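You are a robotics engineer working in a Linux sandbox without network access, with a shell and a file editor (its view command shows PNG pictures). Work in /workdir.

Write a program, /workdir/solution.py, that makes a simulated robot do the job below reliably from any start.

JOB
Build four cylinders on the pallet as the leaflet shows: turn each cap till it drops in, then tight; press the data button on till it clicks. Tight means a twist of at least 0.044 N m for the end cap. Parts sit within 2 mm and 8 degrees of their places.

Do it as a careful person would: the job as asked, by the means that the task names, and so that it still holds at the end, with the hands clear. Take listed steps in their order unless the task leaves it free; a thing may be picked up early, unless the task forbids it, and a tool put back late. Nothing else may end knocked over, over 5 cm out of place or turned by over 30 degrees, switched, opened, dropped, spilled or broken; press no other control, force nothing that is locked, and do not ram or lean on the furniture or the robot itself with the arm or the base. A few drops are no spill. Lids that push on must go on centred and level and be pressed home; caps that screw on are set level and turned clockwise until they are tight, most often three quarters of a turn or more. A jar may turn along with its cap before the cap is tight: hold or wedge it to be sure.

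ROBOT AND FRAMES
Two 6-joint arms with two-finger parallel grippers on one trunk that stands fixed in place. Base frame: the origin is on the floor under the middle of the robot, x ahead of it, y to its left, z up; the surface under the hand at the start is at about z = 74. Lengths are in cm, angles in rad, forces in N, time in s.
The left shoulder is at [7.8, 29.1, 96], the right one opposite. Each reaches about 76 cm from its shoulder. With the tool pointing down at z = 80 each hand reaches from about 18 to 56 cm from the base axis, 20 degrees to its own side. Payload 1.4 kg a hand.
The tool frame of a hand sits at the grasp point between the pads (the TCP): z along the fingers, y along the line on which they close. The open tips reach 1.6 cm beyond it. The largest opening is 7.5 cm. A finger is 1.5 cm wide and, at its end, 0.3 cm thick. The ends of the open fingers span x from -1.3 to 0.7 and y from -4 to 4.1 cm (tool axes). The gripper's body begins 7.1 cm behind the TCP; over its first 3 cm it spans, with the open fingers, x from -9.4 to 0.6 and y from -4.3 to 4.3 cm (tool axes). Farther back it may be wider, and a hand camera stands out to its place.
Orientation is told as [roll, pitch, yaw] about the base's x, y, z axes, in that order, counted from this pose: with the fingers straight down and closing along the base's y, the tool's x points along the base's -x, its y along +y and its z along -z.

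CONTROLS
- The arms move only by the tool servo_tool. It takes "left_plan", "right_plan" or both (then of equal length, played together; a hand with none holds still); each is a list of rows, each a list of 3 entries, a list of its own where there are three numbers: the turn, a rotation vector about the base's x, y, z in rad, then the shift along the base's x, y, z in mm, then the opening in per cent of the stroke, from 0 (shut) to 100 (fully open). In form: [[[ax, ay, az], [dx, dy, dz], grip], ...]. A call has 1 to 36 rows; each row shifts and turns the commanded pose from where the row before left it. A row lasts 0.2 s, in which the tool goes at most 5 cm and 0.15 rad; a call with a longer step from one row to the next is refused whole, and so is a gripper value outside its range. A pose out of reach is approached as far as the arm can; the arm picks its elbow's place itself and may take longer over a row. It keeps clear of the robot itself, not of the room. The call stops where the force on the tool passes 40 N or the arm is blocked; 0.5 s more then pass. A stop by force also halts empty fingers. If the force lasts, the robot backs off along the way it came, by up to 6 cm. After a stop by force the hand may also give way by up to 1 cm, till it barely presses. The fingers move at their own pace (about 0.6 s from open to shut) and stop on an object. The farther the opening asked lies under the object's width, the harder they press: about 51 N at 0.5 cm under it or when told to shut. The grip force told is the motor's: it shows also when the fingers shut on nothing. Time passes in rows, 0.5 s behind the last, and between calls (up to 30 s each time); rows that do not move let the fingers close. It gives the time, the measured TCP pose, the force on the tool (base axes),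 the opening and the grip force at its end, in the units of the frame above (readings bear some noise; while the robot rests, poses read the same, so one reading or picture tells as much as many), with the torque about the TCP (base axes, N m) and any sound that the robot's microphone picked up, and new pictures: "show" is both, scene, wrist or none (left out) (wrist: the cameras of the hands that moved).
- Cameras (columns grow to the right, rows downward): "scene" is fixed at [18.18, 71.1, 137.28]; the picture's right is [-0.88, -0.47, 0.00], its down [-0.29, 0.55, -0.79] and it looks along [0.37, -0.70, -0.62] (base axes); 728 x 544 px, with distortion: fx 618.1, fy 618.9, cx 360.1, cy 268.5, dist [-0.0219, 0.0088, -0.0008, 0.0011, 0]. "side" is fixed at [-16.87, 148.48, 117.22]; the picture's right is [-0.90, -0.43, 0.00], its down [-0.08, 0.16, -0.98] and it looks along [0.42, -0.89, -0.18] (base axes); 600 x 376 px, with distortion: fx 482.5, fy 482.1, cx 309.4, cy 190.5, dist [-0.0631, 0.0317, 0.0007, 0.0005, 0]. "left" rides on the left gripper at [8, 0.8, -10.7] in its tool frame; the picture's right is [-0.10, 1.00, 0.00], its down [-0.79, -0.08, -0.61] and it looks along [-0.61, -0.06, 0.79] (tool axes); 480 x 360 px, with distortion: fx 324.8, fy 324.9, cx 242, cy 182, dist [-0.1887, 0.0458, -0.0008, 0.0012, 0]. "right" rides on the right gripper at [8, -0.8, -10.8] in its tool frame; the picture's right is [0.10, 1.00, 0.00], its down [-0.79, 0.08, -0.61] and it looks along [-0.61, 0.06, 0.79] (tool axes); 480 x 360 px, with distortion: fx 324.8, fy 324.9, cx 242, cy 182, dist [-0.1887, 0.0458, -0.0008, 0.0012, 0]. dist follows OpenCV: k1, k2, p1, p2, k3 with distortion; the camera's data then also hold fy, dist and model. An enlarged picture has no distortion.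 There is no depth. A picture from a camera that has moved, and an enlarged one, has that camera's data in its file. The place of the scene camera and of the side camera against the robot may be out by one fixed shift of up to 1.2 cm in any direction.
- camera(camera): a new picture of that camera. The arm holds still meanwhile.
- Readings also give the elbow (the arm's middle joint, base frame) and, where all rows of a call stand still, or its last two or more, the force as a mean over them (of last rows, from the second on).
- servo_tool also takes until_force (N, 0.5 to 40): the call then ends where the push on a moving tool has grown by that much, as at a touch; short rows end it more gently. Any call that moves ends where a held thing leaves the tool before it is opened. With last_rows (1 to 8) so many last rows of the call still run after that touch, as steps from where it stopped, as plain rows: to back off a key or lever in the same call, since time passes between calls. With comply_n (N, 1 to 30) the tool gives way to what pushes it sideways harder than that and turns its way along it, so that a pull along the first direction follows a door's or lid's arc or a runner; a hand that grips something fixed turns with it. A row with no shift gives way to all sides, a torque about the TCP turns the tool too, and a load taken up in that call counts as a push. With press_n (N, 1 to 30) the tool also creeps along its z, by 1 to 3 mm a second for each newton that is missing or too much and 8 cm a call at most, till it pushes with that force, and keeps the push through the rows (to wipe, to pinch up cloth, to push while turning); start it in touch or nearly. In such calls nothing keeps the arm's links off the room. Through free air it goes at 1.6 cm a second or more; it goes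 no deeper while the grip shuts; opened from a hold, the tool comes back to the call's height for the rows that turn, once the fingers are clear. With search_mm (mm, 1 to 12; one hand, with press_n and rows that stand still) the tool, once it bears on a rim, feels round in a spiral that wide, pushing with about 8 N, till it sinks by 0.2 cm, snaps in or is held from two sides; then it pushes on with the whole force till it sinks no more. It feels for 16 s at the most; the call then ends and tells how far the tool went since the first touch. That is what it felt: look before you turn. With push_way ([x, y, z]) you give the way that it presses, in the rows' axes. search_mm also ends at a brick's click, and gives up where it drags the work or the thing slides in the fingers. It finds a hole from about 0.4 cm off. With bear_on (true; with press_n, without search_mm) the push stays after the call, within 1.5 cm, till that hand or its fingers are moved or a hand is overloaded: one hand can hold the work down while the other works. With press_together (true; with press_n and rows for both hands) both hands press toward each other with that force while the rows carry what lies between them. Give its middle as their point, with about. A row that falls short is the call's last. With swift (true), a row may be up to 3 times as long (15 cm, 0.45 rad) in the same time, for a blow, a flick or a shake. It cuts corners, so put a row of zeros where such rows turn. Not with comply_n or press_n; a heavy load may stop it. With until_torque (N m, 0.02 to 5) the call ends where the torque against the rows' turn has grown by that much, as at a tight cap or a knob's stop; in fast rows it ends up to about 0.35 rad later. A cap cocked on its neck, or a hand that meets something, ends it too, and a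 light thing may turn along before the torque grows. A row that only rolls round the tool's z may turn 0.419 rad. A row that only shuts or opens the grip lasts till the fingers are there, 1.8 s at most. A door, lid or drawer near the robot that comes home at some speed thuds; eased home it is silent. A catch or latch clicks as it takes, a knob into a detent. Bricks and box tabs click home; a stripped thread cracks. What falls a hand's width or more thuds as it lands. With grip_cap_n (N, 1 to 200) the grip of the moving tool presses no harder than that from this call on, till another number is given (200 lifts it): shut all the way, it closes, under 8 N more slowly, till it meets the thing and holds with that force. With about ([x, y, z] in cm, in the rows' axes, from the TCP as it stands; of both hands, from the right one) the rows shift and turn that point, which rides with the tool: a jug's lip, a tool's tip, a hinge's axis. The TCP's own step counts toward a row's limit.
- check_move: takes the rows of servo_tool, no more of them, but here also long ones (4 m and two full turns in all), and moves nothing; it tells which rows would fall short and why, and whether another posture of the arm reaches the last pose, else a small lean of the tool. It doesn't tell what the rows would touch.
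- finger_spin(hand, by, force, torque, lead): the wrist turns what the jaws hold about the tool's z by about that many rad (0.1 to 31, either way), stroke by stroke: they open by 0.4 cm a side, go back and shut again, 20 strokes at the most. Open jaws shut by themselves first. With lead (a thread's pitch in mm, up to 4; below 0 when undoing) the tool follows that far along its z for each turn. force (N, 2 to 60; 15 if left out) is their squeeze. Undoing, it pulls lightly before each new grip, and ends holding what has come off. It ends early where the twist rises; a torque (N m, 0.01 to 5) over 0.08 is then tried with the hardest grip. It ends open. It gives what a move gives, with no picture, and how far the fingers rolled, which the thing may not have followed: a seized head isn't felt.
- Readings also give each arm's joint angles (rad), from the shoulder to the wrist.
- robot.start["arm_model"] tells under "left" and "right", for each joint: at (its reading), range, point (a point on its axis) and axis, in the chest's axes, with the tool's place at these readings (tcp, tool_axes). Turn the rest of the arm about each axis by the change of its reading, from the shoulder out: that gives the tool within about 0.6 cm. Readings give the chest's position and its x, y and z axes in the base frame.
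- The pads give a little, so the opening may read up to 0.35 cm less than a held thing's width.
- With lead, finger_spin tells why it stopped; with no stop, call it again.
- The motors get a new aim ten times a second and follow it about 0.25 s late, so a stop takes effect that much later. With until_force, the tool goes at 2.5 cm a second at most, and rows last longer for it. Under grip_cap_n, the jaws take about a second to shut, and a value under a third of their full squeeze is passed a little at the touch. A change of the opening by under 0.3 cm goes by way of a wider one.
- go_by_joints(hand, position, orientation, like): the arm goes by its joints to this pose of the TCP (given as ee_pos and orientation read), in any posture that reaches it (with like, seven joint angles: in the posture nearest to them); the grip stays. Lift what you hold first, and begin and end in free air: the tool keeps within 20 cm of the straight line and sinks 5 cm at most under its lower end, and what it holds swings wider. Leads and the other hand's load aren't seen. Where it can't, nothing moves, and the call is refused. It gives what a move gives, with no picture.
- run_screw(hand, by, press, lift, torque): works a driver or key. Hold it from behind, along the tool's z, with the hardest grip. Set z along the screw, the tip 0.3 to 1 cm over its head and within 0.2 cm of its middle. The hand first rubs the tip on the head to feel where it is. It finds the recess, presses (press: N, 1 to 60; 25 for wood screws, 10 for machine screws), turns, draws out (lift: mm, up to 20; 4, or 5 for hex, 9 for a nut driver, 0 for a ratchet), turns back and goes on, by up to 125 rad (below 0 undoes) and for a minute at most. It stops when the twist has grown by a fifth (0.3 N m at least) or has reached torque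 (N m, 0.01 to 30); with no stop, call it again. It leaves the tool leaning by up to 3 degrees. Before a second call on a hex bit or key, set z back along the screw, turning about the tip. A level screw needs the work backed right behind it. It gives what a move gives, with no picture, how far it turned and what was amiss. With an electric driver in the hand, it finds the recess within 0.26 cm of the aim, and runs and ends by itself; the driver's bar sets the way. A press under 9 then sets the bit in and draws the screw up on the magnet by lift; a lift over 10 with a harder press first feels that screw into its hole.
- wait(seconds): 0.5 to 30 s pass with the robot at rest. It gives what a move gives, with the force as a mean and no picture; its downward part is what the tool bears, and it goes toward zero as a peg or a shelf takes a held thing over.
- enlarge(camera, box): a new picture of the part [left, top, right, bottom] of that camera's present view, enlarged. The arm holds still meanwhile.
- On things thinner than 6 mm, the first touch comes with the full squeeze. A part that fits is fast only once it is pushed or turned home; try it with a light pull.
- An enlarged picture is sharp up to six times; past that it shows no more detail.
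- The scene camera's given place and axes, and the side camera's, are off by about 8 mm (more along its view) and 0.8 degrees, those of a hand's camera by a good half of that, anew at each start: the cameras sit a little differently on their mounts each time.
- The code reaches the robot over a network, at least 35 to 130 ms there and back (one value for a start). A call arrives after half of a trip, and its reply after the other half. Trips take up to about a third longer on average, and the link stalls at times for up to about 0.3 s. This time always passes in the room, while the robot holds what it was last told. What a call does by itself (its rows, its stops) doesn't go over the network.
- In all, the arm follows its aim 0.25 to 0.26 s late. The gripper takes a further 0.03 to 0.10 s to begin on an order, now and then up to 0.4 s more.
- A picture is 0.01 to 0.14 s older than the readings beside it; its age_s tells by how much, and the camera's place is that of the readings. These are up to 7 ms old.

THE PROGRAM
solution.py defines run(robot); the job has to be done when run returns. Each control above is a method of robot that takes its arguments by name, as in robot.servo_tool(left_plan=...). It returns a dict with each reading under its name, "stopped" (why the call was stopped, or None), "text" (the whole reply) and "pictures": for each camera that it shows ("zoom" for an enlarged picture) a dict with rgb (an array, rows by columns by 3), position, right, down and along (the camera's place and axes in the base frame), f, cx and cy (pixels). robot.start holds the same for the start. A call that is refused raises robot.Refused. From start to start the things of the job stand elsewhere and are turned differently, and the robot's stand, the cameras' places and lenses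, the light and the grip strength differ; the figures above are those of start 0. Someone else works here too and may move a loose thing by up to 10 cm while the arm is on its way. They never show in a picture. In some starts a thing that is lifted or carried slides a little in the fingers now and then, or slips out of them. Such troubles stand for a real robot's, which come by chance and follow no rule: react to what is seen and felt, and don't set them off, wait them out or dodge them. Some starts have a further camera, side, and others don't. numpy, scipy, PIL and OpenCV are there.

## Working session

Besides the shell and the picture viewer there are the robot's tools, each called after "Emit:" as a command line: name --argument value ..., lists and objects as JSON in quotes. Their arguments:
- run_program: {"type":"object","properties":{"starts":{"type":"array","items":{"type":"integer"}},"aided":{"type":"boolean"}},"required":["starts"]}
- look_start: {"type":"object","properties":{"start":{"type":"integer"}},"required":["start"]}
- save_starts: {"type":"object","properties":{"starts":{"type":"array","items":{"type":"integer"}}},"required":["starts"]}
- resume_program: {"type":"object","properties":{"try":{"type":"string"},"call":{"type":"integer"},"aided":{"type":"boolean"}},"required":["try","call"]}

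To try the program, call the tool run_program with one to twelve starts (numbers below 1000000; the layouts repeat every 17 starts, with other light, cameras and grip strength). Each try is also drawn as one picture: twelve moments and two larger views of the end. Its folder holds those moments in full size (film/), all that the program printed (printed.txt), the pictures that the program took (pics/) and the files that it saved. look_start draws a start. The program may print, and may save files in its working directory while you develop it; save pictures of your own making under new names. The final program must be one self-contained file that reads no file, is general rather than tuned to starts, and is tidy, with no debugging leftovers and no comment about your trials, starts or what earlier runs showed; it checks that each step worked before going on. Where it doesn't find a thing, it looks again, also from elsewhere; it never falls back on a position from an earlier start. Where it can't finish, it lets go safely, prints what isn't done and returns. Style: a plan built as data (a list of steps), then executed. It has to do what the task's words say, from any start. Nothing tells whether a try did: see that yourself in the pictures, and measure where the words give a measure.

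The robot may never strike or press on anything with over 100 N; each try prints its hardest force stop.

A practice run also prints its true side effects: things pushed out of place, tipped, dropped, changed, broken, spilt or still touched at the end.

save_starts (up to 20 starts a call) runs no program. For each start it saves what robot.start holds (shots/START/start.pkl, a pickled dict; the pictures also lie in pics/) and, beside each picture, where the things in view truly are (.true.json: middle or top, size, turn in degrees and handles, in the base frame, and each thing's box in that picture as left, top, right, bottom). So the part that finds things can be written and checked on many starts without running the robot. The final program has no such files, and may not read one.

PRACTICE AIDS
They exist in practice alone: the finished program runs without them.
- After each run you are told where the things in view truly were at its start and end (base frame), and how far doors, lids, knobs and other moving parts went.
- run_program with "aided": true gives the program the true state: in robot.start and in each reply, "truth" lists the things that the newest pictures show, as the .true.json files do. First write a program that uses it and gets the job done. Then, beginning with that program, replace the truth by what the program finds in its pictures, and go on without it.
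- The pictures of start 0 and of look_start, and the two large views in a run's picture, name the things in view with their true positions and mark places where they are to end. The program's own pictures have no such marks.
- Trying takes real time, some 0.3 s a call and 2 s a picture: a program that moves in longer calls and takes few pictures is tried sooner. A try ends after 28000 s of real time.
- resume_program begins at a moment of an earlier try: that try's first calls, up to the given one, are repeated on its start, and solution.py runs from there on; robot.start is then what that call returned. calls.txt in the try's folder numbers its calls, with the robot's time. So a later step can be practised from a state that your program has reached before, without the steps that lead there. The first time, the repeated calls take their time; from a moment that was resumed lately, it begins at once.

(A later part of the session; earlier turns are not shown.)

```bash
cd /workdir; cat src/a_base.py src/b_vision.py
```

```text
"""Builds four cylinders on the workpiece pallet, in the order of the leaflet.

Every part and the pallet are found by fitting their outlines to enlarged pictures. The arms'
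readings are only good for coarse moves, so each grasp and each fit is steered by the hand's own
camera, which sees the fingers, the held part and its place in one picture.

Lengths are in cm, angles in rad, in the robot's base frame.
"""
import copy
import functools
import itertools
from dataclasses import dataclass

import cv2
import numpy as np
from scipy.ndimage import gaussian_filter1d
from scipy.optimize import linear_sum_assignment
from scipy.spatial import ConvexHull
from scipy.spatial.transform import Rotation

PI = np.pi
UP = np.array([0.0, 0.0, 1.0])
DOWNWARD = np.diag([-1.0, 1.0, -1.0])      # the tool's axes with the fingers straight down
TABLE = 74.0
CRUISE = 86.5                              # the height at which the hands travel
WORK_AREA = ((16.5, 80.0), (-50.0, 50.0))
BEAM = ((-20.0, -42.0, 0.0), (16.0, 42.0, 85.5))       # the corners of the robot's own frame

# The pallet, in its own frame: the origin is the foot of the pin, the label lies toward +x.
PLATE = 78.12
PLATE_HALF = (5.53, 8.2)
PLATE_CORNER = 0.98
LABEL = ((4.04, 5.53), (-1.885, 2.7))
POCKETS = ((3.29, 5.5), (-3.29, -5.5), (3.29, -5.5), (-3.29, 5.5))
POCKET_RADIUS = 2.047
POCKET_DEPTH = 0.68
PIN_HEIGHT = 0.78
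PIN = len(POCKETS)                         # the pin counts as the fifth place

# The hand, in the tool frame.
STROKE = 7.5
TIP_Z, TIP_NEAR, TIP_FAR = 1.6, 0.55, -0.65
JOINTS = [0, 1, 3, 4, 5, 6]                # which of the joint readings belong to real joints
STIFFNESS = np.array([8e3, 8e3, 8e3, 1e3, 1e3, 1e3])   # of the joints, N cm per rad

# What the colour does across an edge, going outward: a gradient in RGB, or ANY.
ANY = np.zeros(3)
LIGHTER = np.full(3, 0.5)
DARKER = -LIGHTER


class Trouble(Exception):
    """A step did not go as it should."""


# ------------------------------------------------------------------------------------ geometry

def unit(v):
    return v / np.maximum(np.linalg.norm(v, axis=-1, keepdims=True), 1e-9)


def norm(v):
    return float(np.linalg.norm(v))


def wrap(angle):
    return (angle + PI) % (2 * PI) - PI


def rot(vector):
    return cv2.Rodrigues(np.asarray(vector, float))[0]


def rotvec(matrix):
    return Rotation.from_matrix(matrix).as_rotvec()


def heading(angle):
    return np.array([np.cos(angle), np.sin(angle), 0.0])


def bearing(v):
    return float(np.arctan2(v[1], v[0]))


def turn_onto(a, b):
    """The shortest rotation that takes the direction a to the direction b."""
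    axis = np.cross(a, b)
    return rot(unit(axis) * np.arctan2(norm(axis), a @ b))


def tool_axes(yaw, lean):
    """Fingers that close level and point down, leaning away from the robot toward the yaw."""
    return rot(UP * yaw) @ rot([0.0, -lean, 0.0]) @ DOWNWARD


def yaw_and_lean(axes):
    yaw = bearing(np.cross(axes[:, 1], UP))
    return yaw, float(np.arctan2(axes[:, 2] @ heading(yaw), -axes[2, 2]))


class Pose:
    """A rigid transform; `@` chains poses or maps points."""

    def __init__(self, p=(0.0, 0.0, 0.0), R=None):
        self.p = np.array(p, float)
        self.R = np.eye(3) if R is None else np.array(R, float)

    def __matmul__(self, other):
        if isinstance(other, Pose):
            return Pose(self.p + self.R @ other.p, self.R @ other.R)
        return np.asarray(other, float) @ self.R.T + self.p

    def inv(self):
        return Pose(-self.p @ self.R, self.R.T)

    def shifted(self, by):
        return Pose(self.p + by, self.R)

    def turned(self, rotation, about):
        return Pose(about + rotation @ (self.p - about), rotation @ self.R)

    @property
    def axis(self):
        return self.R[:, 2]

    @property
    def tilt(self):
        return float(np.arccos(np.clip(self.R[2, 2], -1.0, 1.0)))


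def circle(radius, z, count=12):
    angles = np.arange(count) * 2 * PI / count
    return np.stack([radius * np.cos(angles), radius * np.sin(angles), np.full(count, z)], 1)


def solid(points, margin=0.0):
    """The convex hull of the points, as rows [n, d] with n.x + d <= 0 inside."""
    planes = np.unique(ConvexHull(points).equations.round(5), axis=0)
    return planes - [0.0, 0.0, 0.0, margin]


def drum(pose, radius, low, high):
    """A cylinder about the pose's axis, as a solid."""
    normals = np.vstack([circle(1.0, 0.0, 16), UP, -UP]) @ pose.R.T
    reach = np.r_[np.full(16, radius), high, -low]
    return np.column_stack([normals, -normals @ pose.p - reach])


def hidden(points, eye, solids):
    """Which of the points lie behind or inside one of the solids, seen from the eye."""
    result = np.zeros(len(points), bool)
    for planes in solids:
        outside = points @ planes[:, :3].T + planes[:, 3]
        slope = (eye - points) @ planes[:, :3].T
        crossing = -outside / np.where(np.abs(slope) < 1e-9, 1e-9, slope)
        enters = np.where(slope < 0, crossing, 0.0).max(1).clip(0.0)
        leaves = np.where(slope >= 0, crossing, 1.0).min(1).clip(None, 1.0)
        result |= enters < leaves
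    return result


# ------------------------------------------------------------------------------------ outlines
# An outline is an array of samples [point, tangent, outward, cue] in the thing's own frame.

def arc(radius, z, cue, middle=0.0, half=PI, centre=(0.0, 0.0)):
    count = max(8, int(half / PI * (20 + 16 * radius)))
    angles = middle + half * ((2 * np.arange(count) + 1) / count - 1)
    outward = np.stack([np.cos(angles), np.sin(angles), np.zeros(count)], 1)
    return np.hstack([np.r_[centre, z] + radius * outward, np.cross(UP, outward), outward,
                      np.tile(cue, (count, 1))])


def segment(a, b, outward, cue, count=10):
    a, b = np.array(a, float), np.array(b, float)
    points = a + (np.arange(count)[:, None] + 0.5) / count * (b - a)
    return np.hstack([points, np.tile(np.r_[unit(b - a), outward, cue], (count, 1))])


def round_outline(edges, eye, centre=(0.0, 0.0, 0.0)):
    """The outline of a turned part; its near and far arcs and its flanks face the eye."""
    centre = np.array(centre, float)
    toward = bearing(eye - centre)
    pieces = []
    for where, radius, z, cue in edges:
        spread = np.arccos(min(radius / max(norm((eye - centre)[:2]), 1e-3), 0.95))
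        if where == "flanks":
            for outward in (heading(toward + spread), heading(toward - spread)):
                pieces.append(segment(radius * outward + UP * z[0], radius * outward + UP * z[1],
                                      outward, cue, int(4 + 4 * (z[1] - z[0]))))
        else:
            middle, half = {"ring": (0.0, PI), "near": (toward, 0.92 * spread),
                            "far": (toward + PI, 0.97 * (PI - spread))}[where]
            pieces.append(arc(radius, z, cue, middle, half))
    outline = np.vstack(pieces)
    outline[:, :3] += centre
    return outline


def coil_outline(count=160):
    """The spring's wire: three and a half rising turns, and a level half turn at either end."""
    turns = np.linspace(0.0, 4.5, count)
    outward = np.stack([np.cos(2 * PI * turns), np.sin(2 * PI * turns), np.zeros(count)], 1)
    points = 0.705 * outward + np.outer(np.interp(turns, [0.5, 4.0], [0.04, 1.56]), UP)
    return np.hstack([points, unit(np.gradient(points, axis=0)), outward, np.zeros((count, 3))])


def pallet_outline(filled, eye):
    """The plate, its label, and each pocket or what stands in it."""
    (hx, hy), corner = PLATE_HALF, PLATE_CORNER
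    pieces = []
    for s in (1, -1):
        pieces.append(segment([s * hx, corner - hy, 0], [s * hx, hy - corner, 0], [s, 0, 0], ANY, 30))
        pieces.append(segment([corner - hx, s * hy, 0], [hx - corner, s * hy, 0], [0, s, 0], ANY, 20))
        for t in (1, -1):
            pieces.append(segment([s * hx, t * (hy - corner), 0], [s * (hx - corner), t * hy, 0],
                                  [s, t, 0], ANY, 5))
    for centre, parts in zip(POCKETS, filled):
        if not parts:
            pieces.append(arc(POCKET_RADIUS, 0.0, LIGHTER, centre=centre))
            continue
        edges = [("near", 2.02, POCKET_DEPTH, ANY), ("flanks", 2.0, (0.8, 2.3), ANY)]
        edges += ([("ring", 1.98, 2.78, DARKER)] if parts[-1] is CAP
                  else [("far", 1.98, 2.5, ANY), ("ring", 1.25, 2.3, DARKER)])
        pieces.append(round_outline(edges, eye, np.r_[centre, -POCKET_DEPTH]))
    return np.vstack(pieces)


def pallet_solids(pose, filled):
    """What stands on the pallet and hides its edges."""
    solids = [drum(pose @ Pose(np.r_[centre, 0.0]), 1.88, 0.0, 2.2 if parts[-1] is CAP else 1.7)
              for centre, parts in zip(POCKETS, filled) if parts]
    return solids + [drum(pose, 1.2, 0.0, 1.5)] * bool(filled[PIN])


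def finger_corners(side, width):
    """One finger, as the corners of a convex body in the tool frame."""
    corners = np.array([[TIP_NEAR, 0, TIP_Z], [TIP_FAR, 0, TIP_Z], [TIP_NEAR, 0.29, TIP_Z],
                        [TIP_FAR, 0.25, TIP_Z], [0.6, 0.76, -1.1], [-3.1, 0.3, -1.1],
                        [0.6, 0, -1.1], [-3.1, 0, -1.1]])
    root = np.array([[0.7, 0, -6.4], [0.7, 2.9, -6.4], [-8.0, 0, -6.4], [-8.0, 1.5, -6.4]])
    return [(body + [0, width / 2, 0]) * [1, side, 1]
            for body in (corners, np.vstack([corners[4:], root]))]


def finger_outline(width):
    pieces = []
    for s in (1, -1):
        y = s * width / 2
        tip, knee, root = (np.array(corner) for corner in (
            [TIP_NEAR, y + s * 0.29, TIP_Z], [0.6, y + s * 0.76, -1.1], [0.65, y + s * 1.76, -3.5]))
        pieces += [segment(tip + 0.1 * (knee - tip), knee + 0.1 * (tip - knee), [0, s, 0], LIGHTER, 16),
                   segment(knee + 0.1 * (root - knee), root, [0, s, 0], LIGHTER, 16),
                   segment([TIP_NEAR, y + s * 0.05, TIP_Z], [TIP_NEAR, y + s * 0.22, TIP_Z], UP, LIGHTER, 5)]
    return np.vstack(pieces)


# --------------------------------------------------------------------------------------- parts

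SIZES = {'wide-bore barrel': 0.98, 'narrow-bore barrel': 0.98, 'large piston': 0.98, 'small piston': 0.98, 'end cap': 0.99, 'spring': 0.99, 'data button': 0.99}


@dataclass(eq=False)
class Kind:
    """A kind of part. Its own frame lies in the middle of its underside."""
    name: str
    count: int
    radius: float
    height: float
    width: float               # between the fingers
    bite: float                # how far the fingertips reach below its top
    squeeze: float             # N
    mouth: float               # its height over the plate when it meets the rim of its place,
    let_go: float              # when the fingers may open,
    seat: float                # and when it is home
    hue: tuple = None          # degrees
    pallor: float = 0.4        # the least saturation of its colour
    edges: tuple = ()          # (where, radius, z, cue); none for the coil
    bodies: tuple = ()         # (radius, low, high) of what hides its own edges
    foot: float = 0.0          # the height from which it has its full radius

    def outline(self, eye):
        outline = round_outline(self.edges, eye) if self.edges else coil_outline()
        outline[:, :3] *= SIZES.get(self.name, 1.0)
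        return outline

    def solids(self, pose):
        return [drum(pose, *body) for body in self.bodies]

    def hull(self, pose, margin=0.0):
        return drum(pose, self.radius + margin, self.foot - margin, self.height + margin)


def barrel(name, hue, pallor, bore, boss):
    return Kind(name, count=2, radius=2.0, height=2.5, width=4.0, bite=1.2, squeeze=30.0,
                mouth=0.0, let_go=-POCKET_DEPTH, seat=-POCKET_DEPTH, hue=hue, pallor=pallor, edges=(
                    ("flanks", 2.0, (0.2, 2.3), ANY), ("near", 2.0, 0.03, ANY), ("far", 1.99, 2.5, ANY),
                    ("near", 2.0, 2.46, ANY), ("ring", boss, 2.31, DARKER), ("ring", bore, 2.28, LIGHTER)))


def piston(name, hue, radius):
    return Kind(name, count=2, radius=radius, height=2.2, width=0.82, bite=0.7, squeeze=15.0,
                mouth=1.62, let_go=0.7, seat=-0.43, hue=hue, bodies=((0.36, 0.5, 2.1),), edges=(
                    ("flanks", 0.41, (0.7, 2.0), ANY), ("near", radius, 0.02, ANY),
                    ("far", radius, 0.42, ANY), ("ring", 0.159, 2.2, ANY), ("far", 0.352, 2.2, ANY)))


WIDE_BARREL = barrel("wide-bore barrel", (13, 31), 0.5, 1.045, 1.274)
NARROW_BARREL = barrel("narrow-bore barrel", (112, 162), 0.33, 0.836, 1.224)
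LARGE_PISTON = piston("large piston", (-14, 11), 1.0)
SMALL_PISTON = piston("small piston", (30, 50), 0.8)
SPRING = Kind("spring", count=4, radius=0.75, height=1.6, width=1.5, bite=0.65, squeeze=8.0,
              mouth=1.62, let_go=1.05, seat=0.0, hue=(29, 50), pallor=0.17)
BUTTON = Kind("data button", count=1, radius=1.1, height=1.33, width=2.2, bite=0.65, squeeze=40.0,
              mouth=PIN_HEIGHT, let_go=0.0, seat=0.0, hue=(46, 66), edges=(
                  ("flanks", 1.1, (0.2, 1.1), ANY), ("near", 1.1, 0.02, ANY), ("far", 1.1, 1.22, ANY),
                  ("ring", 0.6, 1.33, DARKER), ("ring", 0.696, 1.33, LIGHTER)))
CAP = Kind("end cap", count=4, radius=2.0, height=0.8, width=4.0, bite=0.25, squeeze=30.0,
           mouth=1.82, let_go=1.4, seat=1.4, foot=0.52, edges=(
               ("ring", 2.003, 0.8, DARKER), ("near", 2.0, 0.5, ANY), ("ring", 0.464, 0.8, LIGHTER)))
KINDS = (BUTTON, WIDE_BARREL, NARROW_BARREL, LARGE_PISTON, SMALL_PISTON, SPRING, CAP)


# -------------------------------------------------------------------------------------- seeing

class Shot:
    """An enlarged picture, which has no distortion, and the pose of the camera that took it."""

    def __init__(self, picture, camera):
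        self.rgb = np.asarray(picture["rgb"], np.float32)
        self.camera = camera
        self.f = float(picture["f"])
        self.centre = np.array([picture["cx"], picture["cy"]], float)
        self.size = np.array(self.rgb.shape[1::-1])
        self.tones = None

    def project(self, points):
        seen = (np.asarray(points, float) - self.camera.p) @ self.camera.R
        return seen[..., :2] / np.maximum(seen[..., 2:], 1e-3) * self.f + self.centre

    def on_plane(self, pixel, z):
        """The point at height z that shows at the pixel; far away if the ray does not sink."""
        ray = self.camera.R @ np.r_[(np.asarray(pixel) - self.centre) / self.f, 1.0]
        return self.camera.p + ray * (z - self.camera.p[2]) / min(ray[2], -1e-3)

    def scale(self, point):
        """Pixels to the cm at the point."""
        return self.f / max((point - self.camera.p) @ self.camera.axis, 1.0)

    def shows(self, pixels, margin=4.0):
        return ((pixels > margin) & (pixels < self.size - 1 - margin)).all(-1)

    def colours(self):
        """Hue (degrees, -60 to 300), saturation and value, with the colour cast taken out."""
        if self.tones is None:
            rgb = cv2.GaussianBlur(self.rgb, (0, 0), 0.7)
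            few = rgb[::4, ::4].reshape(-1, 3)
< truncated lines 358-415 >
...-1]
    peak = (here >= before) & (here > after) & (here > 1.6) & (np.abs(steps) <= reach)
    score = np.where(peak, np.sqrt(np.abs(here)) * np.exp(-1.5 * (steps / reach) ** 2), 0.0)
    best = np.arange(len(pixels)), score.argmax(1)
    bend = np.minimum(before[best] - 2 * here[best] + after[best], -1e-6)
    found = steps[best[1]] + 0.25 * (before[best] - after[best]) / bend
    return np.where(score[best] > 0, found, np.nan)


@dataclass
class Match:
    """A fitted pose; `quality` is the share of the visible outline that lies on edges."""
    pose: Pose
    quality: float = 0.0
    samples: int = 0

    def good(self, least=0.55):
        return self.quality >= least and self.samples >= 25


def fit(views, start, prior, spread, reach):
    """Pulls outlines onto the edges in pictures.

    A view is (shot, image, outline_for(eye), solids_for(pose)). The pose is kept near the prior
    by `spread`: three lengths and three angles in the thing's own axes. `reach` is in cm.
    """
    pose, weight = start, np.asarray(spread, float) ** -2
    for share in (1.0, 1.0, 0.6, 0.4, 0.25, 0.0, 0.0, None):
        rows, misses, reaches = [], [], []
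        for shot, image, outline_for, solids_for in views:
            points, pixels, normals, cues = visible_part(
                shot, outline_for(pose.inv() @ shot.camera.p), pose, solids_for(pose))
            if len(points) < 8:
                continue
            span = max(2.5, max((share or 0.0) * reach, 0.04) * shot.scale(pose.p))
            motions = [np.broadcast_to(a, points.shape) for a in pose.R.T]
            motions += [np.cross(a, points - pose.p) for a in pose.R.T]
            rows.append(np.stack([((shot.project(points + 1e-3 * m) - pixels) * normals).sum(1)
                                  for m in motions], 1) * 1e3)
            misses.append(nearest_edges(image, pixels, normals, cues, span))
            reaches.append(np.full(len(points), span))
        if not rows:
            return Match(start)
        slopes, miss, span = np.vstack(rows), np.concatenate(misses), np.concatenate(reaches)
        found, miss = np.isfinite(miss), np.nan_to_num(miss)
        if share is None:
            return Match(pose, float((found & (np.abs(miss) < 0.45 * span)).mean()), len(miss))
        off = np.r_[(pose.p - prior.p) @ pose.R, rotvec(prior.R.T @ pose.R)]
        step = np.zeros(6)
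        for tight in (1.0, 0.5, 0.33, 0.25):
            noise = np.maximum(tight * span, 0.7)
            trust = found / (1 + ((miss - slopes @ step) / noise) ** 2) ** 2 / noise ** 2
            trust *= min(1.0, 120 / len(miss))
            step = np.linalg.solve(slopes.T @ (slopes * trust[:, None]) + np.diag(weight),
                                   slopes.T @ (trust * miss) - weight * off)
        pose = pose @ Pose(step[:3], rot(step[3:]))


def best_shift(shot, image, outline, pose, solids, radius):
    """Slides the outline over the picture; returns its best score and the pose that goes with it."""
    _, pixels, normals, cues = visible_part(shot, outline, pose, solids)
    if len(pixels) < 8:
        return 0.0, pose
    scale = shot.scale(pose.p)
    pace = max(1.0, 0.035 * scale, radius * scale / 22)
    steps = np.arange(-np.ceil(radius * scale / pace), np.ceil(radius * scale / pace) + 1) * pace
    shifts = np.stack(np.meshgrid(steps, steps), -1).reshape(-1, 2)
    places = pixels[:, None] + shifts[None]
    if image.ndim == 2:
        strength = sample(image, places)
    else:
        soft = cv2.GaussianBlur(image, (0, 0), 0.6 * pace)
        aside = pace * normals[:, None]
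        strength = edge_strength(sample(soft, places + aside) - sample(soft, places - aside), cues)
    score = (strength / (np.abs(strength) + 14.0)).mean(0)
    score -= 0.03 * (shifts ** 2).sum(1) / steps[-1] ** 2
    return float(score.max()), pose.shifted(shot.camera.R[:, :2] @ shifts[score.argmax()] / scale)


def fit_part(shot, kind, guess, spread, radius, solids=()):
    """Fits a part that lies within `radius` of the guess, as the shot sees it."""
    image = shot.rgb if kind.edges else shot.wire(guess.p)
    spins = [0.0] if kind.edges or radius < 0.25 else np.arange(12) * PI / 6
    outline = kind.outline(guess.inv() @ shot.camera.p)
    starts = [best_shift(shot, image, outline, guess @ Pose(R=rot(UP * spin)),
                         kind.solids(guess) + list(solids), radius) for spin in spins]
    view = shot, image, kind.outline, lambda pose: kind.solids(pose) + list(solids)
    matches = [fit([view], start, Pose(guess.p, start.R), spread, 0.14 if kind.edges else 0.1)
               for _, start in sorted(starts, key=lambda s: -s[0])[:3]]
    return max(matches, key=lambda match: match.quality)


def fit_pallet(shots, filled, guess, spread, reach, solids=()):
    views = [(shot, shot.rgb, lambda eye: pallet_outline(filled, eye),
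              lambda pose: pallet_solids(pose, filled) + list(solids)) for shot in shots]
    return fit(views, guess, guess, spread, reach)


def ring_scores(shot, xs, ys, z, radius, cue):
    """For each point of a level plane, how much of a circle about it is an edge (0 to 1).

    The cue is 1 where the outside is the lighter, -1 where it is the darker, 0 for any change.
    """
    pace = xs[1] - xs[0]
    flat, shown = shot.from_above(xs, ys, z)
    flat = cv2.GaussianBlur(flat, (0, 0), 0.9)
    slope = cv2.Sobel(flat, -1, 0, 1) + 1j * cv2.Sobel(flat, -1, 1, 0)
    slope = slope.mean(2) if cue else (slope ** 2).mean(2)
    slope *= shown / (np.abs(slope) + (14.0 if cue else 400.0))
    offsets = np.arange(-int(radius / pace) - 3, int(radius / pace) + 4) * pace
    around = offsets[:, None] + 1j * offsets[None, :]
    band = np.exp(-((np.abs(around) - radius) / pace) ** 2)
    kernel = band / band.sum() * np.exp(1j * np.angle(around) * (1 if cue else 2)) * (cue or 1)
    return sum(cv2.filter2D(part(slope).astype(np.float32), -1, part(kernel).astype(np.float32),
                            borderType=cv2.BORDER_CONSTANT) for part in (np.real, np.imag))


def peaks(scores, apart, least, most):
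    """The places of the highest local maxima."""
    top = (scores >= cv2.dilate(scores, np.ones((apart, apart)))) & (scores > least)
    places = np.argwhere(top)
    chosen = []
    for place in places[np.argsort(-scores[top])]:
        if all(np.abs(place - other).max() > apart // 2 for other in chosen):
            chosen.append(place)
        if len(chosen) == most:
            break
    return chosen


def pallet_candidates(shot, filled, area, most=2):
    """Scores and poses within the area at which the pockets, or what is in them, match the picture."""
    pace, rim = 0.15, 60
    xs, ys = (np.arange(low - rim * pace, high + rim * pace, pace) for low, high in area)
    looks = [(PLATE, POCKET_RADIUS, 1) if not parts
             else (PLATE - POCKET_DEPTH + 2.8, 2.0, -1) if parts[-1] is CAP
             else (PLATE - POCKET_DEPTH + 2.5, 1.95, 0) for parts in filled[:PIN]]
    rings = {}
    for look in set(looks):
        scores = ring_scores(shot, xs, ys, *look)
        rings[look] = cv2.dilate(scores, np.ones((5, 5))) + 0.2 * cv2.blur(scores, (3, 3))
    best = np.full((len(xs) - 2 * rim, len(ys) - 2 * rim), -9.0, np.float32)
    yaws = np.zeros_like(best)
    for yaw in np.arange(0.0, 2 * PI, 0.04):
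        total = 0.0
        for look, centre in zip(looks, POCKETS):
            i, j = (rim + (rot(UP * yaw) @ np.r_[centre, 0.0])[:2] / pace).round().astype(int)
            total = total + rings[look][i:i + best.shape[0], j:j + best.shape[1]]
        yaws[total > best] = yaw
        best = np.maximum(best, total)
    return [(best[i, j], Pose([xs[i + rim], ys[j + rim], PLATE], rot(UP * yaws[i, j])))
            for i, j in peaks(best, 13, 0.7, most)]


def around(point, reach):
    return [(value - reach, value + reach) for value in point[:2]]


def cap_candidates(shot, area):
    pace = 0.1
    xs, ys = (np.arange(low - 2.5, high + 2.5, pace) for low, high in area)
    z = TABLE + CAP.height
    rims = cv2.dilate(ring_scores(shot, xs, ys, z, 1.97, -1), np.ones((3, 3)))
    holes = cv2.dilate(ring_scores(shot, xs, ys, z, 0.45, 1), np.ones((5, 5)))
    return [np.array([xs[i], ys[j], TABLE]) for i, j in peaks(np.minimum(rims, holes), 25, 0.33, 8)]


def candidates(shot, kind, area=WORK_AREA):
    """Places on the table within the area where the picture suggests a part of this kind."""
    if kind is CAP:
        return cap_candidates(shot, area)
    hue, saturation, value = shot.colours()
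    mask = ((hue > kind.hue[0]) & (hue < kind.hue[1]) & (saturation > kind.pallor)
            & (value * saturation > 14)).astype(np.uint8)
    middle = TABLE + 0.45 * kind.height
    scale = shot.scale(shot.on_plane(shot.size * [0.5, 0.3], middle))
    gap = int((0.6 if kind is SPRING else 0.25) * scale) * 2 + 1
    mask = cv2.morphologyEx(mask, cv2.MORPH_CLOSE, cv2.getStructuringElement(cv2.MORPH_ELLIPSE, (gap, gap)))
    if kind in (BUTTON, SPRING):       # their colour is near that of the tape on the table
        depth = cv2.distanceTransform(mask, cv2.DIST_L2, 5)
        spots = [(place[::-1], depth[tuple(place)] ** 2 * PI)
                 for place in peaks(depth, int(kind.radius * scale) * 2 + 1, 0.3 * kind.radius * scale, 30)]
    else:
        _, _, stats, centres = cv2.connectedComponentsWithStats(mask)
        spots = zip(centres[1:], stats[1:, cv2.CC_STAT_AREA])
    places = []
    for pixel, size in spots:
        point = shot.on_plane(pixel, middle)
        share = size / (PI * (kind.radius * shot.scale(point)) ** 2)
        if ((0.5 if kind is BUTTON else 0.3) < share < 2.8
                and all(low < value < high for value, (low, high) in zip(point, area))):
            places.append(np.r_[point[:2], TABLE])
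    return places


def has_its_colour(shot, kind, pose):
    """Whether the part's top, where it is fitted, has the colour of its kind."""
    if kind is SPRING:
        points = coil_outline()[:, :3]
    else:
        radius, z = {CAP: (1.2, 0.8), BUTTON: (0.85, 1.33), WIDE_BARREL: (1.87, 2.5),
                     NARROW_BARREL: (1.87, 2.5)}.get(kind, (0.7 * kind.radius, 0.42))
        points = circle(radius, z, 24)
    pixels = shot.project(pose @ points)[None]
    hue, saturation, value = (sample(tone, pixels)[0] for tone in shot.colours())
    if kind is CAP:
        around = sample(shot.colours()[2], shot.project(pose @ circle(2.9, 0.0, 24))[None])
        return bool(np.median(saturation) < 0.2 and np.median(value) > np.percentile(around, 40))
    return bool(((hue > kind.hue[0] - 3) & (hue < kind.hue[1] + 3)
                 & (saturation > 0.8 * kind.pallor)).mean() > 0.45)


class Eye:
    """A camera that takes enlarged pictures. Its pose is put right by level things that it sees."""

    def __init__(self, robot, name):
        picture = robot.start["pictures"][name]
        self.robot, self.name = robot, name
        u, _, v = np.linalg.svd(np.array([picture[a] for a in ("right", "down", "along")]).T)
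        self.camera = Pose(picture["position"], u @ v)
        self.f = float(picture["f"])
        self.centre = np.array([picture["cx"], picture["cy"]], float)
        self.bulge = np.array(picture.get("dist", np.zeros(2)))[:2]
        self.size = np.array(np.shape(picture["rgb"])[1::-1], float)

    def enlarge(self, middle, width):
        half = self.size / 2 * np.clip(width / self.size[0], 1 / 6, 1.0)
        middle = np.clip(middle, half, self.size - half)
        box = [int(round(value)) for value in np.r_[middle - half, middle + half]]
        return Shot(self.robot.enlarge(camera=self.name, box=box)["pictures"]["zoom"], self.camera)

    def pixel(self, point):
        seen = self.camera.inv() @ point
        flat = seen[:2] / max(seen[2], 1.0)
        square = min(flat @ flat, 1.5)
        return self.centre + self.f * flat * (1 + self.bulge[0] * square + self.bulge[1] * square ** 2)

    def look(self, point=None, span=None):
        """The whole view, or the part of it that is `span` cm wide about the point."""
        if point is None:
            return self.enlarge(self.size / 2, self.size[0])
        return self.enlarge(self.pixel(point), span * self.f / norm(point - self.camera.p))

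    def solids(self):
        """What of the robot itself hides the view."""
        return []

    def level(self, seen, z):
        """Takes note that a thing seen at this pose stands upright at z; returns its true pose."""
        turn = turn_onto(seen.axis, UP)
        change = Pose().turned(turn, seen.p).shifted(UP * (z - seen.p[2]))
        self.camera = change @ self.camera
        return change @ seen

    def grounded(self, point):
        """Where the line of sight through the point meets the table."""
        ray = point - self.camera.p
        return self.camera.p + ray * (TABLE - self.camera.p[2]) / ray[2]

    def find_pallet(self, shot, filled, area, facing):
        """The best match of the pallet within the area, turned by halves so as to face that way."""
        best, askew = Match(Pose()), copy.copy(shot)
        for tilts in ([UP * 0.0], circle(0.07, 0.0, 6)):   # the camera may be tilted against its reading
            guesses = []
            for tilt in tilts:
                change = Pose().turned(rot(tilt), shot.camera.p)
                askew.camera = change @ shot.camera
                guesses += [(score, change.inv() @ pose) for score, pose in pallet_candidates(askew, filled, area)]
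            for _, guess in sorted(guesses, key=lambda guess: -guess[0])[:4]:
                if guess.R[:, 0] @ facing < 0:
                    guess = guess @ Pose(R=rot(UP * PI))
                close = self.look(guess.p, 27.0) if shot.scale(guess.p) < 12 else shot
                for reach in (0.6, 0.45, 0.3):
                    match = fit_pallet([close], filled, guess, [1, 1, 1.5, 0.06, 0.06, 0.06], reach, self.solids())
                    guess = match.pose
                if match.samples > 80 and match.quality > best.quality:
                    best = match
                if best.good(0.7):
                    return best
        return best

    def examine(self, shot, kind, place, slack):
        """The match of a part that stands about at this place on the table, or None."""
        if shot.scale(place) < 24 / kind.radius or not shot.shows(shot.project(place), 2.5 * shot.scale(place)):
            shot = self.look(place + UP * kind.height / 2, 3.5 + 2.6 * kind.radius)
        match = fit_part(shot, kind, Pose(place), [slack, slack, slack, 0.04, 0.04, 1.0], 0.6, self.solids())
        if match.good(0.35) and not match.good(0.8):
            again = fit_part(shot, kind, match.pose, [slack, slack, slack, 0.04, 0.04, 1.0], 0.3, self.solids())
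            match = max(match, again, key=lambda m: m.quality)
        upright = match.pose.tilt < 0.15 and abs(match.pose.p[2] - TABLE) < 2 * slack
        return match if match.good(0.68) and upright and has_its_colour(shot, kind, match.pose) else None
```

```bash
cd /workdir; sed -n 1,75p src/b_vision.py
```

```text
# -------------------------------------------------------------------------------------- seeing

class Shot:
    """An enlarged picture, which has no distortion, and the pose of the camera that took it."""

    def __init__(self, picture, camera):
        self.rgb = np.asarray(picture["rgb"], np.float32)
        self.camera = camera
        self.f = float(picture["f"])
        self.centre = np.array([picture["cx"], picture["cy"]], float)
        self.size = np.array(self.rgb.shape[1::-1])
        self.tones = None

    def project(self, points):
        seen = (np.asarray(points, float) - self.camera.p) @ self.camera.R
        return seen[..., :2] / np.maximum(seen[..., 2:], 1e-3) * self.f + self.centre

    def on_plane(self, pixel, z):
        """The point at height z that shows at the pixel; far away if the ray does not sink."""
        ray = self.camera.R @ np.r_[(np.asarray(pixel) - self.centre) / self.f, 1.0]
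        return self.camera.p + ray * (z - self.camera.p[2]) / min(ray[2], -1e-3)

    def scale(self, point):
        """Pixels to the cm at the point."""
        return self.f / max((point - self.camera.p) @ self.camera.axis, 1.0)

    def shows(self, pixels, margin=4.0):
        return ((pixels > margin) & (pixels < self.size - 1 - margin)).all(-1)

    def colours(self):
        """Hue (degrees, -60 to 300), saturation and value, with the colour cast taken out."""
        if self.tones is None:
            rgb = cv2.GaussianBlur(self.rgb, (0, 0), 0.7)
            few = rgb[::4, ::4].reshape(-1, 3)
            grey = few[(np.ptp(few, axis=1) < 0.16 * few.max(1)) & (few.max(1) > 90)]
            if len(grey) > 200:
                cast = np.median(grey, 0)
                rgb = rgb * np.clip(cast.mean() / cast, 0.94, 1.06).astype(np.float32)
            hue, saturation, value = cv2.split(cv2.cvtColor(rgb, cv2.COLOR_RGB2HSV))
            self.tones = (hue + 60) % 360 - 60, saturation, value
        return self.tones

    def wire(self, point):
        """A picture in which brass wire near the point stands out as ridges."""
        hue, saturation, _ = self.colours()
        brass = 100 * np.exp(-((hue - 40) / 12) ** 4) * np.clip(saturation / 0.45, 0, 1) ** 2
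        thick = max(0.028 * self.scale(point), 0.7)
        return cv2.GaussianBlur(brass, (0, 0), thick) - cv2.GaussianBlur(brass, (0, 0), 2.5 * thick)

    def from_above(self, xs, ys, z):
        """The picture laid flat on a level plane: rows along x, columns along y."""
        grid = np.stack(np.broadcast_arrays(xs[:, None], ys[None, :], z), -1)
        pixels = self.project(grid)
        return sample(self.rgb, pixels), self.shows(pixels)


def sample(image, pixels):
    pixels = np.clip(pixels, -1e4, 1e4).astype(np.float32)
    return cv2.remap(image, pixels[..., 0], pixels[..., 1], cv2.INTER_LINEAR,
                     borderMode=cv2.BORDER_REPLICATE)


def visible_part(shot, outline, pose, solids):
    """The samples that the shot shows: their points, pixels, outward normals and cues."""
    points = pose @ outline[:, :3]
    pixels = shot.project(points)
    along = unit(shot.project(points + 0.01 * outline[:, 3:6] @ pose.R.T) - pixels)
    normals = along[:, ::-1] * [1, -1]
    outward = shot.project(points + 0.01 * outline[:, 6:9] @ pose.R.T) - pixels
    normals *= np.where((outward * normals).sum(1) < 0, -1, 1)[:, None]
    keep = shot.shows(pixels) & ~hidden(points, shot.camera.p, solids)
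    return points[keep], pixels[keep], normals[keep], outline[keep, 9:]
```

```bash
cd /workdir; cat src/c_hand.py src/d_route.py
```

```text
# --------------------------------------------------------------------------------------- hands

@functools.lru_cache(maxsize=64)
def hand_points(opening, sign):
    """Balls [x, y, z, radius] in the tool frame that stand for the fingers, body and camera."""
    def line(a, b, count):
        return np.linspace(a, b, count)
    balls = [[[8.7, 0.9 * sign, -11.6, 2.0], [4.0, 0.0, -14.0, 2.0], [-4.4, 0.0, -14.0, 3.8]]]
    for s in (1, -1):
        y = s * (opening / 2 + 0.15)
        balls += [line([0.45, y, 1.45, 0.15], [0.3, y + s * 0.3, -1.1, 0.35], 5),
                  line([0.3, y + s * 0.3, -1.1, 0.35], [-0.2, y + s * 1.9, -6.4, 0.9], 6),
                  line([-0.55, y, 1.45, 0.15], [-4.7, y + s * 0.2, -3.0, 0.4], 8),
                  line([-4.7, y + s * 0.2, -3.0, 0.4], [-8.9, y + s * 0.4, -5.4, 0.6], 5),
                  line([0.0, s * 3.7, -7.7, 0.7], [-8.8, s * 3.7, -7.7, 0.7], 6)]
    return np.vstack(balls + [line([-8.8, -3.0, -7.7, 0.7], [-8.8, 3.0, -7.7, 0.7], 4)])


def linkage(model, angles):
    """The tool's pose at these joint angles, by the robot's arm model, and its Jacobian."""
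    chain, axes, points = Pose(), [], []
    for joint, angle in zip(JOINTS, angles):
        axis, point = unit(np.array(model["axis"][joint])), np.array(model["point"][joint])
        axes.append(chain.R @ axis)
        points.append(chain @ point)
        chain = chain @ Pose().turned(rot(axis * (angle - model["at"][joint])), point)
    tool = chain @ Pose(model["tcp"], rot(rotvec(np.transpose(model["tool_axes"]))))
    return tool, np.vstack([np.cross(axes, tool.p - points).T, np.transpose(axes)])


def grasp_pose(kind, place, yaw, lean):
    """The tool's pose with a part that stands at the place between the fingertips."""
    axes = tool_axes(yaw, lean)
    pinch = [0.3 * np.clip(lean / 0.35, -1, 1), 0.0, TIP_Z]
    return Pose(place + UP * (kind.height - kind.bite) - axes @ pinch, axes)


def backed_off(pose, distance):
    return pose.shifted(distance * unit(UP - pose.axis))


def rows_between(a, b, pace):
    """Rows of (turn, shift) that lead from one pose to the other at `pace` cm a row."""
    turn, shift = rotvec(b.R @ a.R.T), b.p - a.p
    if not (norm(shift) < 60.0 and TABLE - 3.0 < b.p[2] < TABLE + 40.0):
        raise Trouble("an arm was about to leave its work space")
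    count = int(max(norm(shift) / pace, norm(turn) / min(0.08 * pace, 0.14))) + 1
    return [(turn / count, shift / count)] * count


class Hand(Eye):
    """An arm with its gripper and camera. Its pose is the reading, put right by what it sees."""

    def __init__(self, robot, side):
        super().__init__(robot, side)
        self.sign = 1.0 if side == "left" else -1.0
        self.base = np.array(robot.start["chest position"]) + [6.0, 30.0 * self.sign, 0.0]
        self.model = robot.start["arm_model"][side]
        self.skew, self.sag, self.mount = np.eye(3), 0.0, Pose()
        self.load = 0.0                        # the force with which it is told to press down
        lens = self.camera
        self.note(robot.start)
        self.mount = self.pose.inv() @ lens
        self.note(robot.start)
        self.opening = self.width
        self.kind, self.grip = None, None      # what it holds, and its pose in the tool frame

    def note(self, reply):
        self.reply = reply
        axes = Rotation.from_euler("xyz", reply[f"{self.name}_orientation"]).as_matrix() @ DOWNWARD
        self.pose = Pose(reply[f"{self.name}_ee_pos"] + UP * self.sag, axes @ self.skew)
        self.camera = self.pose @ self.mount
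        self.width = reply[f"{self.name}_grip_width"]

    @property
    def part(self):
        return self.pose @ self.grip

    def fingers(self):
        return [solid(self.pose @ body, 0.04) for side in (1, -1) for body in finger_corners(side, self.width)]

    def solids(self):
        beam = solid(list(itertools.product(*zip(*BEAM))), 0.3)
        return self.fingers() + [beam] + ([self.kind.hull(self.part, 0.04)] if self.kind else [])

    def level(self, seen, z):
        turn = turn_onto(seen.axis, UP)
        upright = seen.turned(turn, self.pose.p)
        self.skew = rot(rotvec(self.skew @ self.pose.R.T @ turn @ self.pose.R))
        self.sag += z - upright.p[2]
        self.note(self.reply)
        return upright.shifted(UP * (z - upright.p[2]))

    def reaches(self, pose, spare=0.0):
        """Whether the joints can take the tool there, with `spare` cm of the arm's length left."""
        wrist = pose @ [-4.4, 0.0, -16.65] - self.base
        out = unit(wrist * [1, 1, 0])
        lean = np.arctan2(pose.axis @ out, -pose.axis[2])
        far = wrist @ out - 2.0 - 7.38 * np.sin(lean)
        high = wrist[2] + 7.38 * np.cos(lean)
        span = np.hypot(far, high)
        if not 14.0 < span < 51.4 - spare:
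            return False
        forearm = np.arctan2(high, far) - np.arccos((span ** 2 + 25.23 ** 2 - 26.4 ** 2) / (2 * span * 25.23))
        roll = wrap(yaw_and_lean(pose.R)[0] - bearing(out))
        return bool(forearm - lean < 0.22 - 0.03 * spare and abs(roll) < 1.85)

    def polar(self, pose):
        """A pose as distance from the arm's axis, bearing, height, yaw beyond the bearing, lean."""
        out = pose.p - self.base
        yaw, lean = yaw_and_lean(pose.R)
        return np.array([norm(out[:2]), bearing(out), pose.p[2], wrap(yaw - bearing(out)), lean])

    def from_polar(self, far, angle, z, yaw, lean):
        return Pose(self.base * [1, 1, 0] + far * heading(angle) + z * UP, tool_axes(angle + yaw, lean))

    def mirrored(self, far, angle, z, yaw, lean):
        """This hand's counterpart of a pose of the left hand."""
        return self.from_polar(far, self.sign * angle, z, self.sign * yaw, lean)

    def send(self, rows, **options):
        """Plays rows of (turn, shift in cm); returns why they were stopped, or None."""
        grip = float(np.clip(100 * self.opening / STROKE, 0, 100))
        for first in range(0, len(rows), 36):
            plan = [[[float(a) for a in turn], [10 * float(d) for d in shift], grip]
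                    for turn, shift in rows[first:first + 36]]
            self.note(self.robot.servo_tool(**{f"{self.name}_plan": plan}, **options))
            if self.reply["stopped"]:
                break
        return self.reply["stopped"]

    def move(self, *goals, pace=3.0):
        """Goes through the poses in straight lines, at `pace` cm a row."""
        way = (self.pose,) + goals
        stopped = self.send([row for a, b in zip(way, way[1:]) for row in rows_between(a, b, pace)])
        if stopped:
            raise Trouble(f"the {self.name} arm was stopped: {stopped}")

    def dip(self, goal, rise, fall):
        """Rises, moves as from here to the goal, and comes down, always from the same side.

        Coming the same way each time leaves the joints' friction the same, so small moves are true.
        """
        out = unit((self.pose.p - self.base) * [1, 1, 0])
        top = goal.shifted(UP * rise)
        self.move(self.pose.shifted(UP * rise), top.shifted(0.3 * (np.cross(UP, out) - out)),
                  top.shifted(-0.4 * UP), top.shifted(-fall * UP), pace=0.7)

    def aim(self, goal, load):
        """Where to send the soft arm so that the fingertips, held at the goal, press with the load."""
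        angles = np.array(self.reply[f"{self.name}_joint angles"])[JOINTS]
        tool, jacobian = linkage(self.model, angles)
        wanted = Pose(tool.p + goal.p - self.pose.p, goal.R @ self.pose.R.T @ tool.R)
        for _ in range(5):
            miss = np.r_[wanted.p - tool.p, rotvec(wanted.R @ tool.R.T)]
            angles = angles + np.clip(np.linalg.lstsq(jacobian, miss, rcond=None)[0], -0.3, 0.3)
            tool, jacobian = linkage(self.model, angles)
        wrench = -load * np.r_[UP, np.cross(TIP_Z * goal.axis, UP)]
        sprung, _ = linkage(self.model, angles + jacobian.T @ wrench / STIFFNESS)
        return Pose(goal.p + sprung.p - tool.p, sprung.R @ tool.R.T @ goal.R)

    def press(self, *stages, pace=0.6, **options):
        """Goes through (pose, load) stages, pressing straight down; returns why it stopped, or None."""
        way = [self.aim(*stage) for stage in ((self.pose, self.load),) + stages]
        stopped = self.send([row for a, b in zip(way, way[1:]) for row in rows_between(a, b, pace)],
                            **options)
        self.load = 0.0 if stopped else stages[-1][1]
        return stopped

    def rest(self, rows=1, **options):
        return self.send([(np.zeros(3), np.zeros(3))] * rows, **options)

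    def open(self, width, **options):
        self.opening = width
        self.rest(2, **options)

    def way_point(self, far, angle, z, yaw, lean):
        """A pose on the way: in front of the robot's beam, and leaning as much as its reach asks for."""
        far = max(far, (BEAM[1][0] + 3.0 - self.base[0]) / max(np.cos(angle), 0.3))
        poses = [self.from_polar(far, angle, z, yaw, lean + more) for more in np.arange(0.0, 0.6, 0.05)]
        return next((pose for pose in poses if self.reaches(pose, 0.5)), poses[0])

    def travel(self, goal, opening=None):
        """Goes up, draws in, swings round, reaches out and comes down to the goal."""
        a, b = self.polar(self.pose), self.polar(goal)
        way = []
        if norm((goal.p - self.pose.p)[:2]) > 5.0 or abs(a[3] - b[3]) > 0.6:
            near = max(min(a[0], b[0], 44.0), 20.0) if abs(a[1] - b[1]) > 0.12 else min(a[0], b[0])
            stops = [a, np.r_[a[:2], max(a[2], CRUISE), a[3:]],
                     np.r_[min(a[0], near), a[1], max(a[2], CRUISE), a[3], min(a[4], max(b[4], 0.3))],
                     np.r_[min(b[0], near), b[1], max(b[2], CRUISE), b[3], min(b[4], max(a[4], 0.3))],
                     np.r_[b[:2], max(b[2], CRUISE), b[3:]]]
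            for start, end in zip(stops, stops[1:]):
                count = int(np.abs((end - start) * [1, start[0], 1, 25, 25]).max() / 7 + 0.99)
                way += [self.way_point(*stop) for stop in np.linspace(start, end, count + 1)[1:]]
        self.opening = self.opening if opening is None else opening
        self.move(*way, goal, pace=3.0)
        if norm(goal.p - self.pose.p) > 0.9 and self.reply[f"{self.name}_force"][2] < 8.0:
            self.move(goal)
        if norm(goal.p - self.pose.p) > 2.0:
            raise Trouble(f"the {self.name} arm did not get where it was sent")

    def find_fingers(self):
        """Learns where the camera sits from the fingers' outlines at two openings."""
        views = []
        for width in (7.0, 2.0):
            self.open(width)
            shot = self.look(self.pose @ [0.6, 0.0, 0.0], self.width + 4.5)
            shot.camera = self.mount
            views.append((shot, shot.rgb, lambda eye, w=self.width: finger_outline(w), lambda pose: []))
        match = Match(Pose())
        for reach in (0.7, 0.2):
            match = fit(views, match.pose, Pose(), [0.5, 0.5, 0.5, 0.005, 0.005, 0.005], reach)
        if match.good(0.6):
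            self.mount = match.pose.inv() @ self.mount
            self.note(self.reply)
        return match.good(0.6)

    def find_part(self, kind, place):
        """The pose of a part of this kind that stands on the table near the place, or None."""
        for span, reach in ((8.0 + 2.6 * kind.radius, 3.5), (None, 13.0)):
            shot = self.look(place + UP * kind.height / 2 if span else None, span)
            near = sorted(candidates(shot, kind, around(place, reach)), key=lambda other: norm(other - place))
            for other in near[:4] + [place] * bool(span):
                match = self.examine(shot, kind, other, 0.6)
                if match:
                    return self.level(match.pose, TABLE)
        return None

    def grasp(self, kind, seen, yaw, lean):
        """Closes in on a part that was seen from the hover, grips it and lifts it."""
        gap = kind.bite + 0.9
        self.move(backed_off(grasp_pose(kind, seen.p, yaw, lean), gap), pace=1.2)
        shot = self.look(seen.p + UP * kind.height / 2, 3.0 + 2.6 * kind.radius)
        match = fit_part(shot, kind, seen, [0.3, 0.3, 0.3, 0.02, 0.02, 1.0], 0.5, self.solids())
        if not match.good():
            raise Trouble(f"the {kind.name} was lost from sight")
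        seen = self.level(match.pose, seen.p[2])
        goal = grasp_pose(kind, seen.p, yaw, lean)
        self.move(goal, pace=0.8)
        if norm(goal.p - self.pose.p) > 0.2:
            self.dip(goal, 1.0, 1.0)
        say("grasp err", self.pose.p - goal.p)
        if norm(goal.p - self.pose.p) > 0.45:
            raise Trouble(f"the fingers did not get round the {kind.name}")
        self.opening = 0.0
        self.rest(6, grip_cap_n=kind.squeeze)
        self.kind, self.grip = kind, self.pose.inv() @ seen
        self.move(backed_off(self.pose, 2.5), pace=1.0)
        self.check_hold()

    def check_hold(self, shot=None):
        """Makes sure that the part is still held, and sees how it lies in the fingers."""
        kind = self.kind
        if not -0.5 < self.width - kind.width < 0.4:
            raise Trouble(f"the {kind.name} is not in the fingers")
        shot = shot or self.look(self.part @ (UP * kind.height / 2), 3.0 + 2.6 * kind.radius)
        match = Match(self.part)
        for radius in (0.3, 0.9):
            if not match.good(0.7):
                match = max(match, fit_part(shot, kind, self.part, [radius] * 3 + [0.06, 0.06, 1.0], radius,
                                            self.fingers()), key=lambda m: m.quality)
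        if not match.good(0.45):
            raise Trouble(f"the {kind.name} is not seen in the fingers")
        self.grip = self.pose.inv() @ match.pose
        say("grip", self.grip @ (UP * (kind.height - kind.bite)), self.grip.axis, self.width)

    def placing(self, point):
        """The tool's pose at which the held part stands upright on the point."""
        part = self.part
        return self.pose.turned(turn_onto(part.axis, UP), part.p).shifted(point - part.p)

    def release(self):
        self.opening, self.kind = self.width + 1.0, None
        self.rest(4)


# -------------------------------------------------------------------------------------- routes

LEANS = np.arange(-0.6, 0.81, 0.1)
SWINGS = np.arange(-1.75, 1.76, 0.25)      # the hand's yaw beyond the line from its shoulder
SWEEP = np.array([0.78, 0.26, -0.26, -0.78])   # the yaws at which a cap is tried on its barrel
GAPE = 1.6                                 # how much wider than a part the fingers open for it
HOVER = 5.0


@dataclass(eq=False)
class Loose:
    """A part that stands on the table."""
    kind: Kind
    place: np.ndarray


@dataclass
class Carry:
    """One hand takes a part at one yaw and puts it down at another; its lean stays the same."""
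    cost: float
    hand: Hand
    lean: float
    take: float
    put: float
    to: np.ndarray


def box_distance(points, low, high):
    beyond = np.maximum(np.subtract(low, points), np.subtract(points, high))
    return np.linalg.norm(beyond.clip(0.0), axis=-1) + beyond.max(-1).clip(None, 0.0)


class Room:
    """What a hand has to keep clear of: the robot's beam, the pallet and the parts."""

    def __init__(self, pallet, filled, loose):
        self.pallet, self.known = pallet, {}
        posts = [[*part.place[:2], part.kind.radius, TABLE + part.kind.height] for part in loose]
        posts += [[*(pallet @ np.r_[centre, 0.0])[:2], parts[0].radius, PLATE + parts[-1].seat + parts[-1].height]
                  for centre, parts in zip(POCKETS + ((0.0, 0.0),), filled) if parts]
        self.posts = np.reshape(posts, (-1, 4))

    def clearance(self, hand, pose, opening, at):
        """The least gap about the hand, leaving out what stands at the point that it works on."""
        balls = hand_points(opening, hand.sign)
        points, radii = pose @ balls[:, :3], balls[:, 3]
        posts = self.posts[np.linalg.norm(self.posts[:, :2] - at[:2], axis=1) > 1.5, None]
        aside = np.linalg.norm(points[:, :2] - posts[..., :2], axis=-1) - posts[..., 2]
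        gaps = [box_distance(points, *BEAM) - 1.0,
                np.where(balls[:, 2] < -5.0, points[:, 2] - TABLE - 1.0, np.inf),
                *box_distance(np.stack([aside, points[:, 2] - posts[..., 3]], -1), -np.inf, 0.0)]
        if at[2] < TABLE + 1.0:
            half = np.r_[np.add(PLATE_HALF, 0.1), 0.0]
            gaps.append(box_distance(self.pallet.inv() @ points, -half - 5.0 * UP, half))
        return float((np.min(gaps, axis=0) - radii).min())

    def strain(self, hand, kind, place, swing, lean):
        """How awkward it is to hold the part at the place in this way; infinite where it can't be."""
        yaw = bearing(place - hand.base) + swing
        pose = grasp_pose(kind, place, yaw, lean)
        on_table = place[2] < TABLE + 1.0
        above = backed_off(pose, HOVER) if on_table else pose.shifted(UP * 3.0)
        if not (hand.reaches(pose, 0.8) and hand.reaches(above, 0.3)):
            return np.inf
        gap = min(self.clearance(hand, pose, kind.width + GAPE, place),
                  self.clearance(hand, above, kind.width + GAPE, place) - 0.7)
        if on_table and place[0] > self.pallet.p[0] + 4.0:     # the leaflet may lean right behind it
            body = pose @ np.array([[-9.4, -4.3, -7.1], [-9.4, 4.3, -7.1]]) - place
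            gap = min(gap, max(0.3, (3.5 + 0.3 * body[:, 2] - body[:, 0]).min()))
        sight_line = np.linspace(place, above @ hand.mount.p, 12)
        gap = min(gap, box_distance(sight_line, *BEAM).min() - 0.5 * kind.radius - 0.3)
        if gap < 0.1:
            return np.inf
        return 0.35 * swing ** 2 + 2.0 * max(0.0, 1.4 - gap) ** 2

    def best_yaws(self, hand, kind, place):
        """For each lean, the least strain and the yaw that has it."""
        key = hand.name, kind.name, tuple(place)
            if kind is CAP and place[2] > TABLE + 1.0:
                best = [(max(self.strain(hand, kind, place, swing, lean) for swing in SWEEP), SWEEP[0])
                        for lean in LEANS]
            else:
                best = [min((self.strain(hand, kind, place, swing, lean), swing) for swing in SWINGS)
                        for lean in LEANS]
            self.known[key] = [(strain, bearing(place - hand.base) + swing) for strain, swing in best]

    def carries(self, hands, kind, start, end):
        """The ways to take a part from one place to another, the best first."""
        ways = []
        for hand in hands:
            takes, puts = self.best_yaws(hand, kind, start), self.best_yaws(hand, kind, end)
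            for lean, (first, take), (second, put) in zip(LEANS, takes, puts):
                steep = 12.0 if end[2] > TABLE + 1.0 else 4.0
                cost = first + second + abs(lean - 0.2) + steep * max(0.0, lean - 0.35) ** 2
                ways.append(Carry(cost + 0.01 * norm(end - hand.base), hand, lean, take, put, end))
        return sorted((way for way in ways if way.cost < np.inf), key=lambda way: way.cost)

    def free_spots(self, places, near, most=3):
        """Open spots between the given places on the table, not far from a point."""
        spots = []
        for a, b in itertools.combinations_with_replacement(places, 2):
            spot = (a + b) / 2
            room = min([norm(spot[:2] - post[:2]) - post[2] for post in self.posts]
                       + [box_distance((self.pallet.inv() @ spot)[:2], -np.array(PLATE_HALF), PLATE_HALF)])
            if room > 4.0 and 24.0 < spot[0] < self.pallet.p[0] + 4.0:
                spots.append((norm(spot - near) - 3.0 * min(room, 7.0), len(spots), spot))
        chosen = []
        for *_, spot in sorted(spots):
            if len(chosen) < most and all(norm(spot - other) > 7.0 for other in chosen):
                chosen.append(spot)
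        return chosen
```

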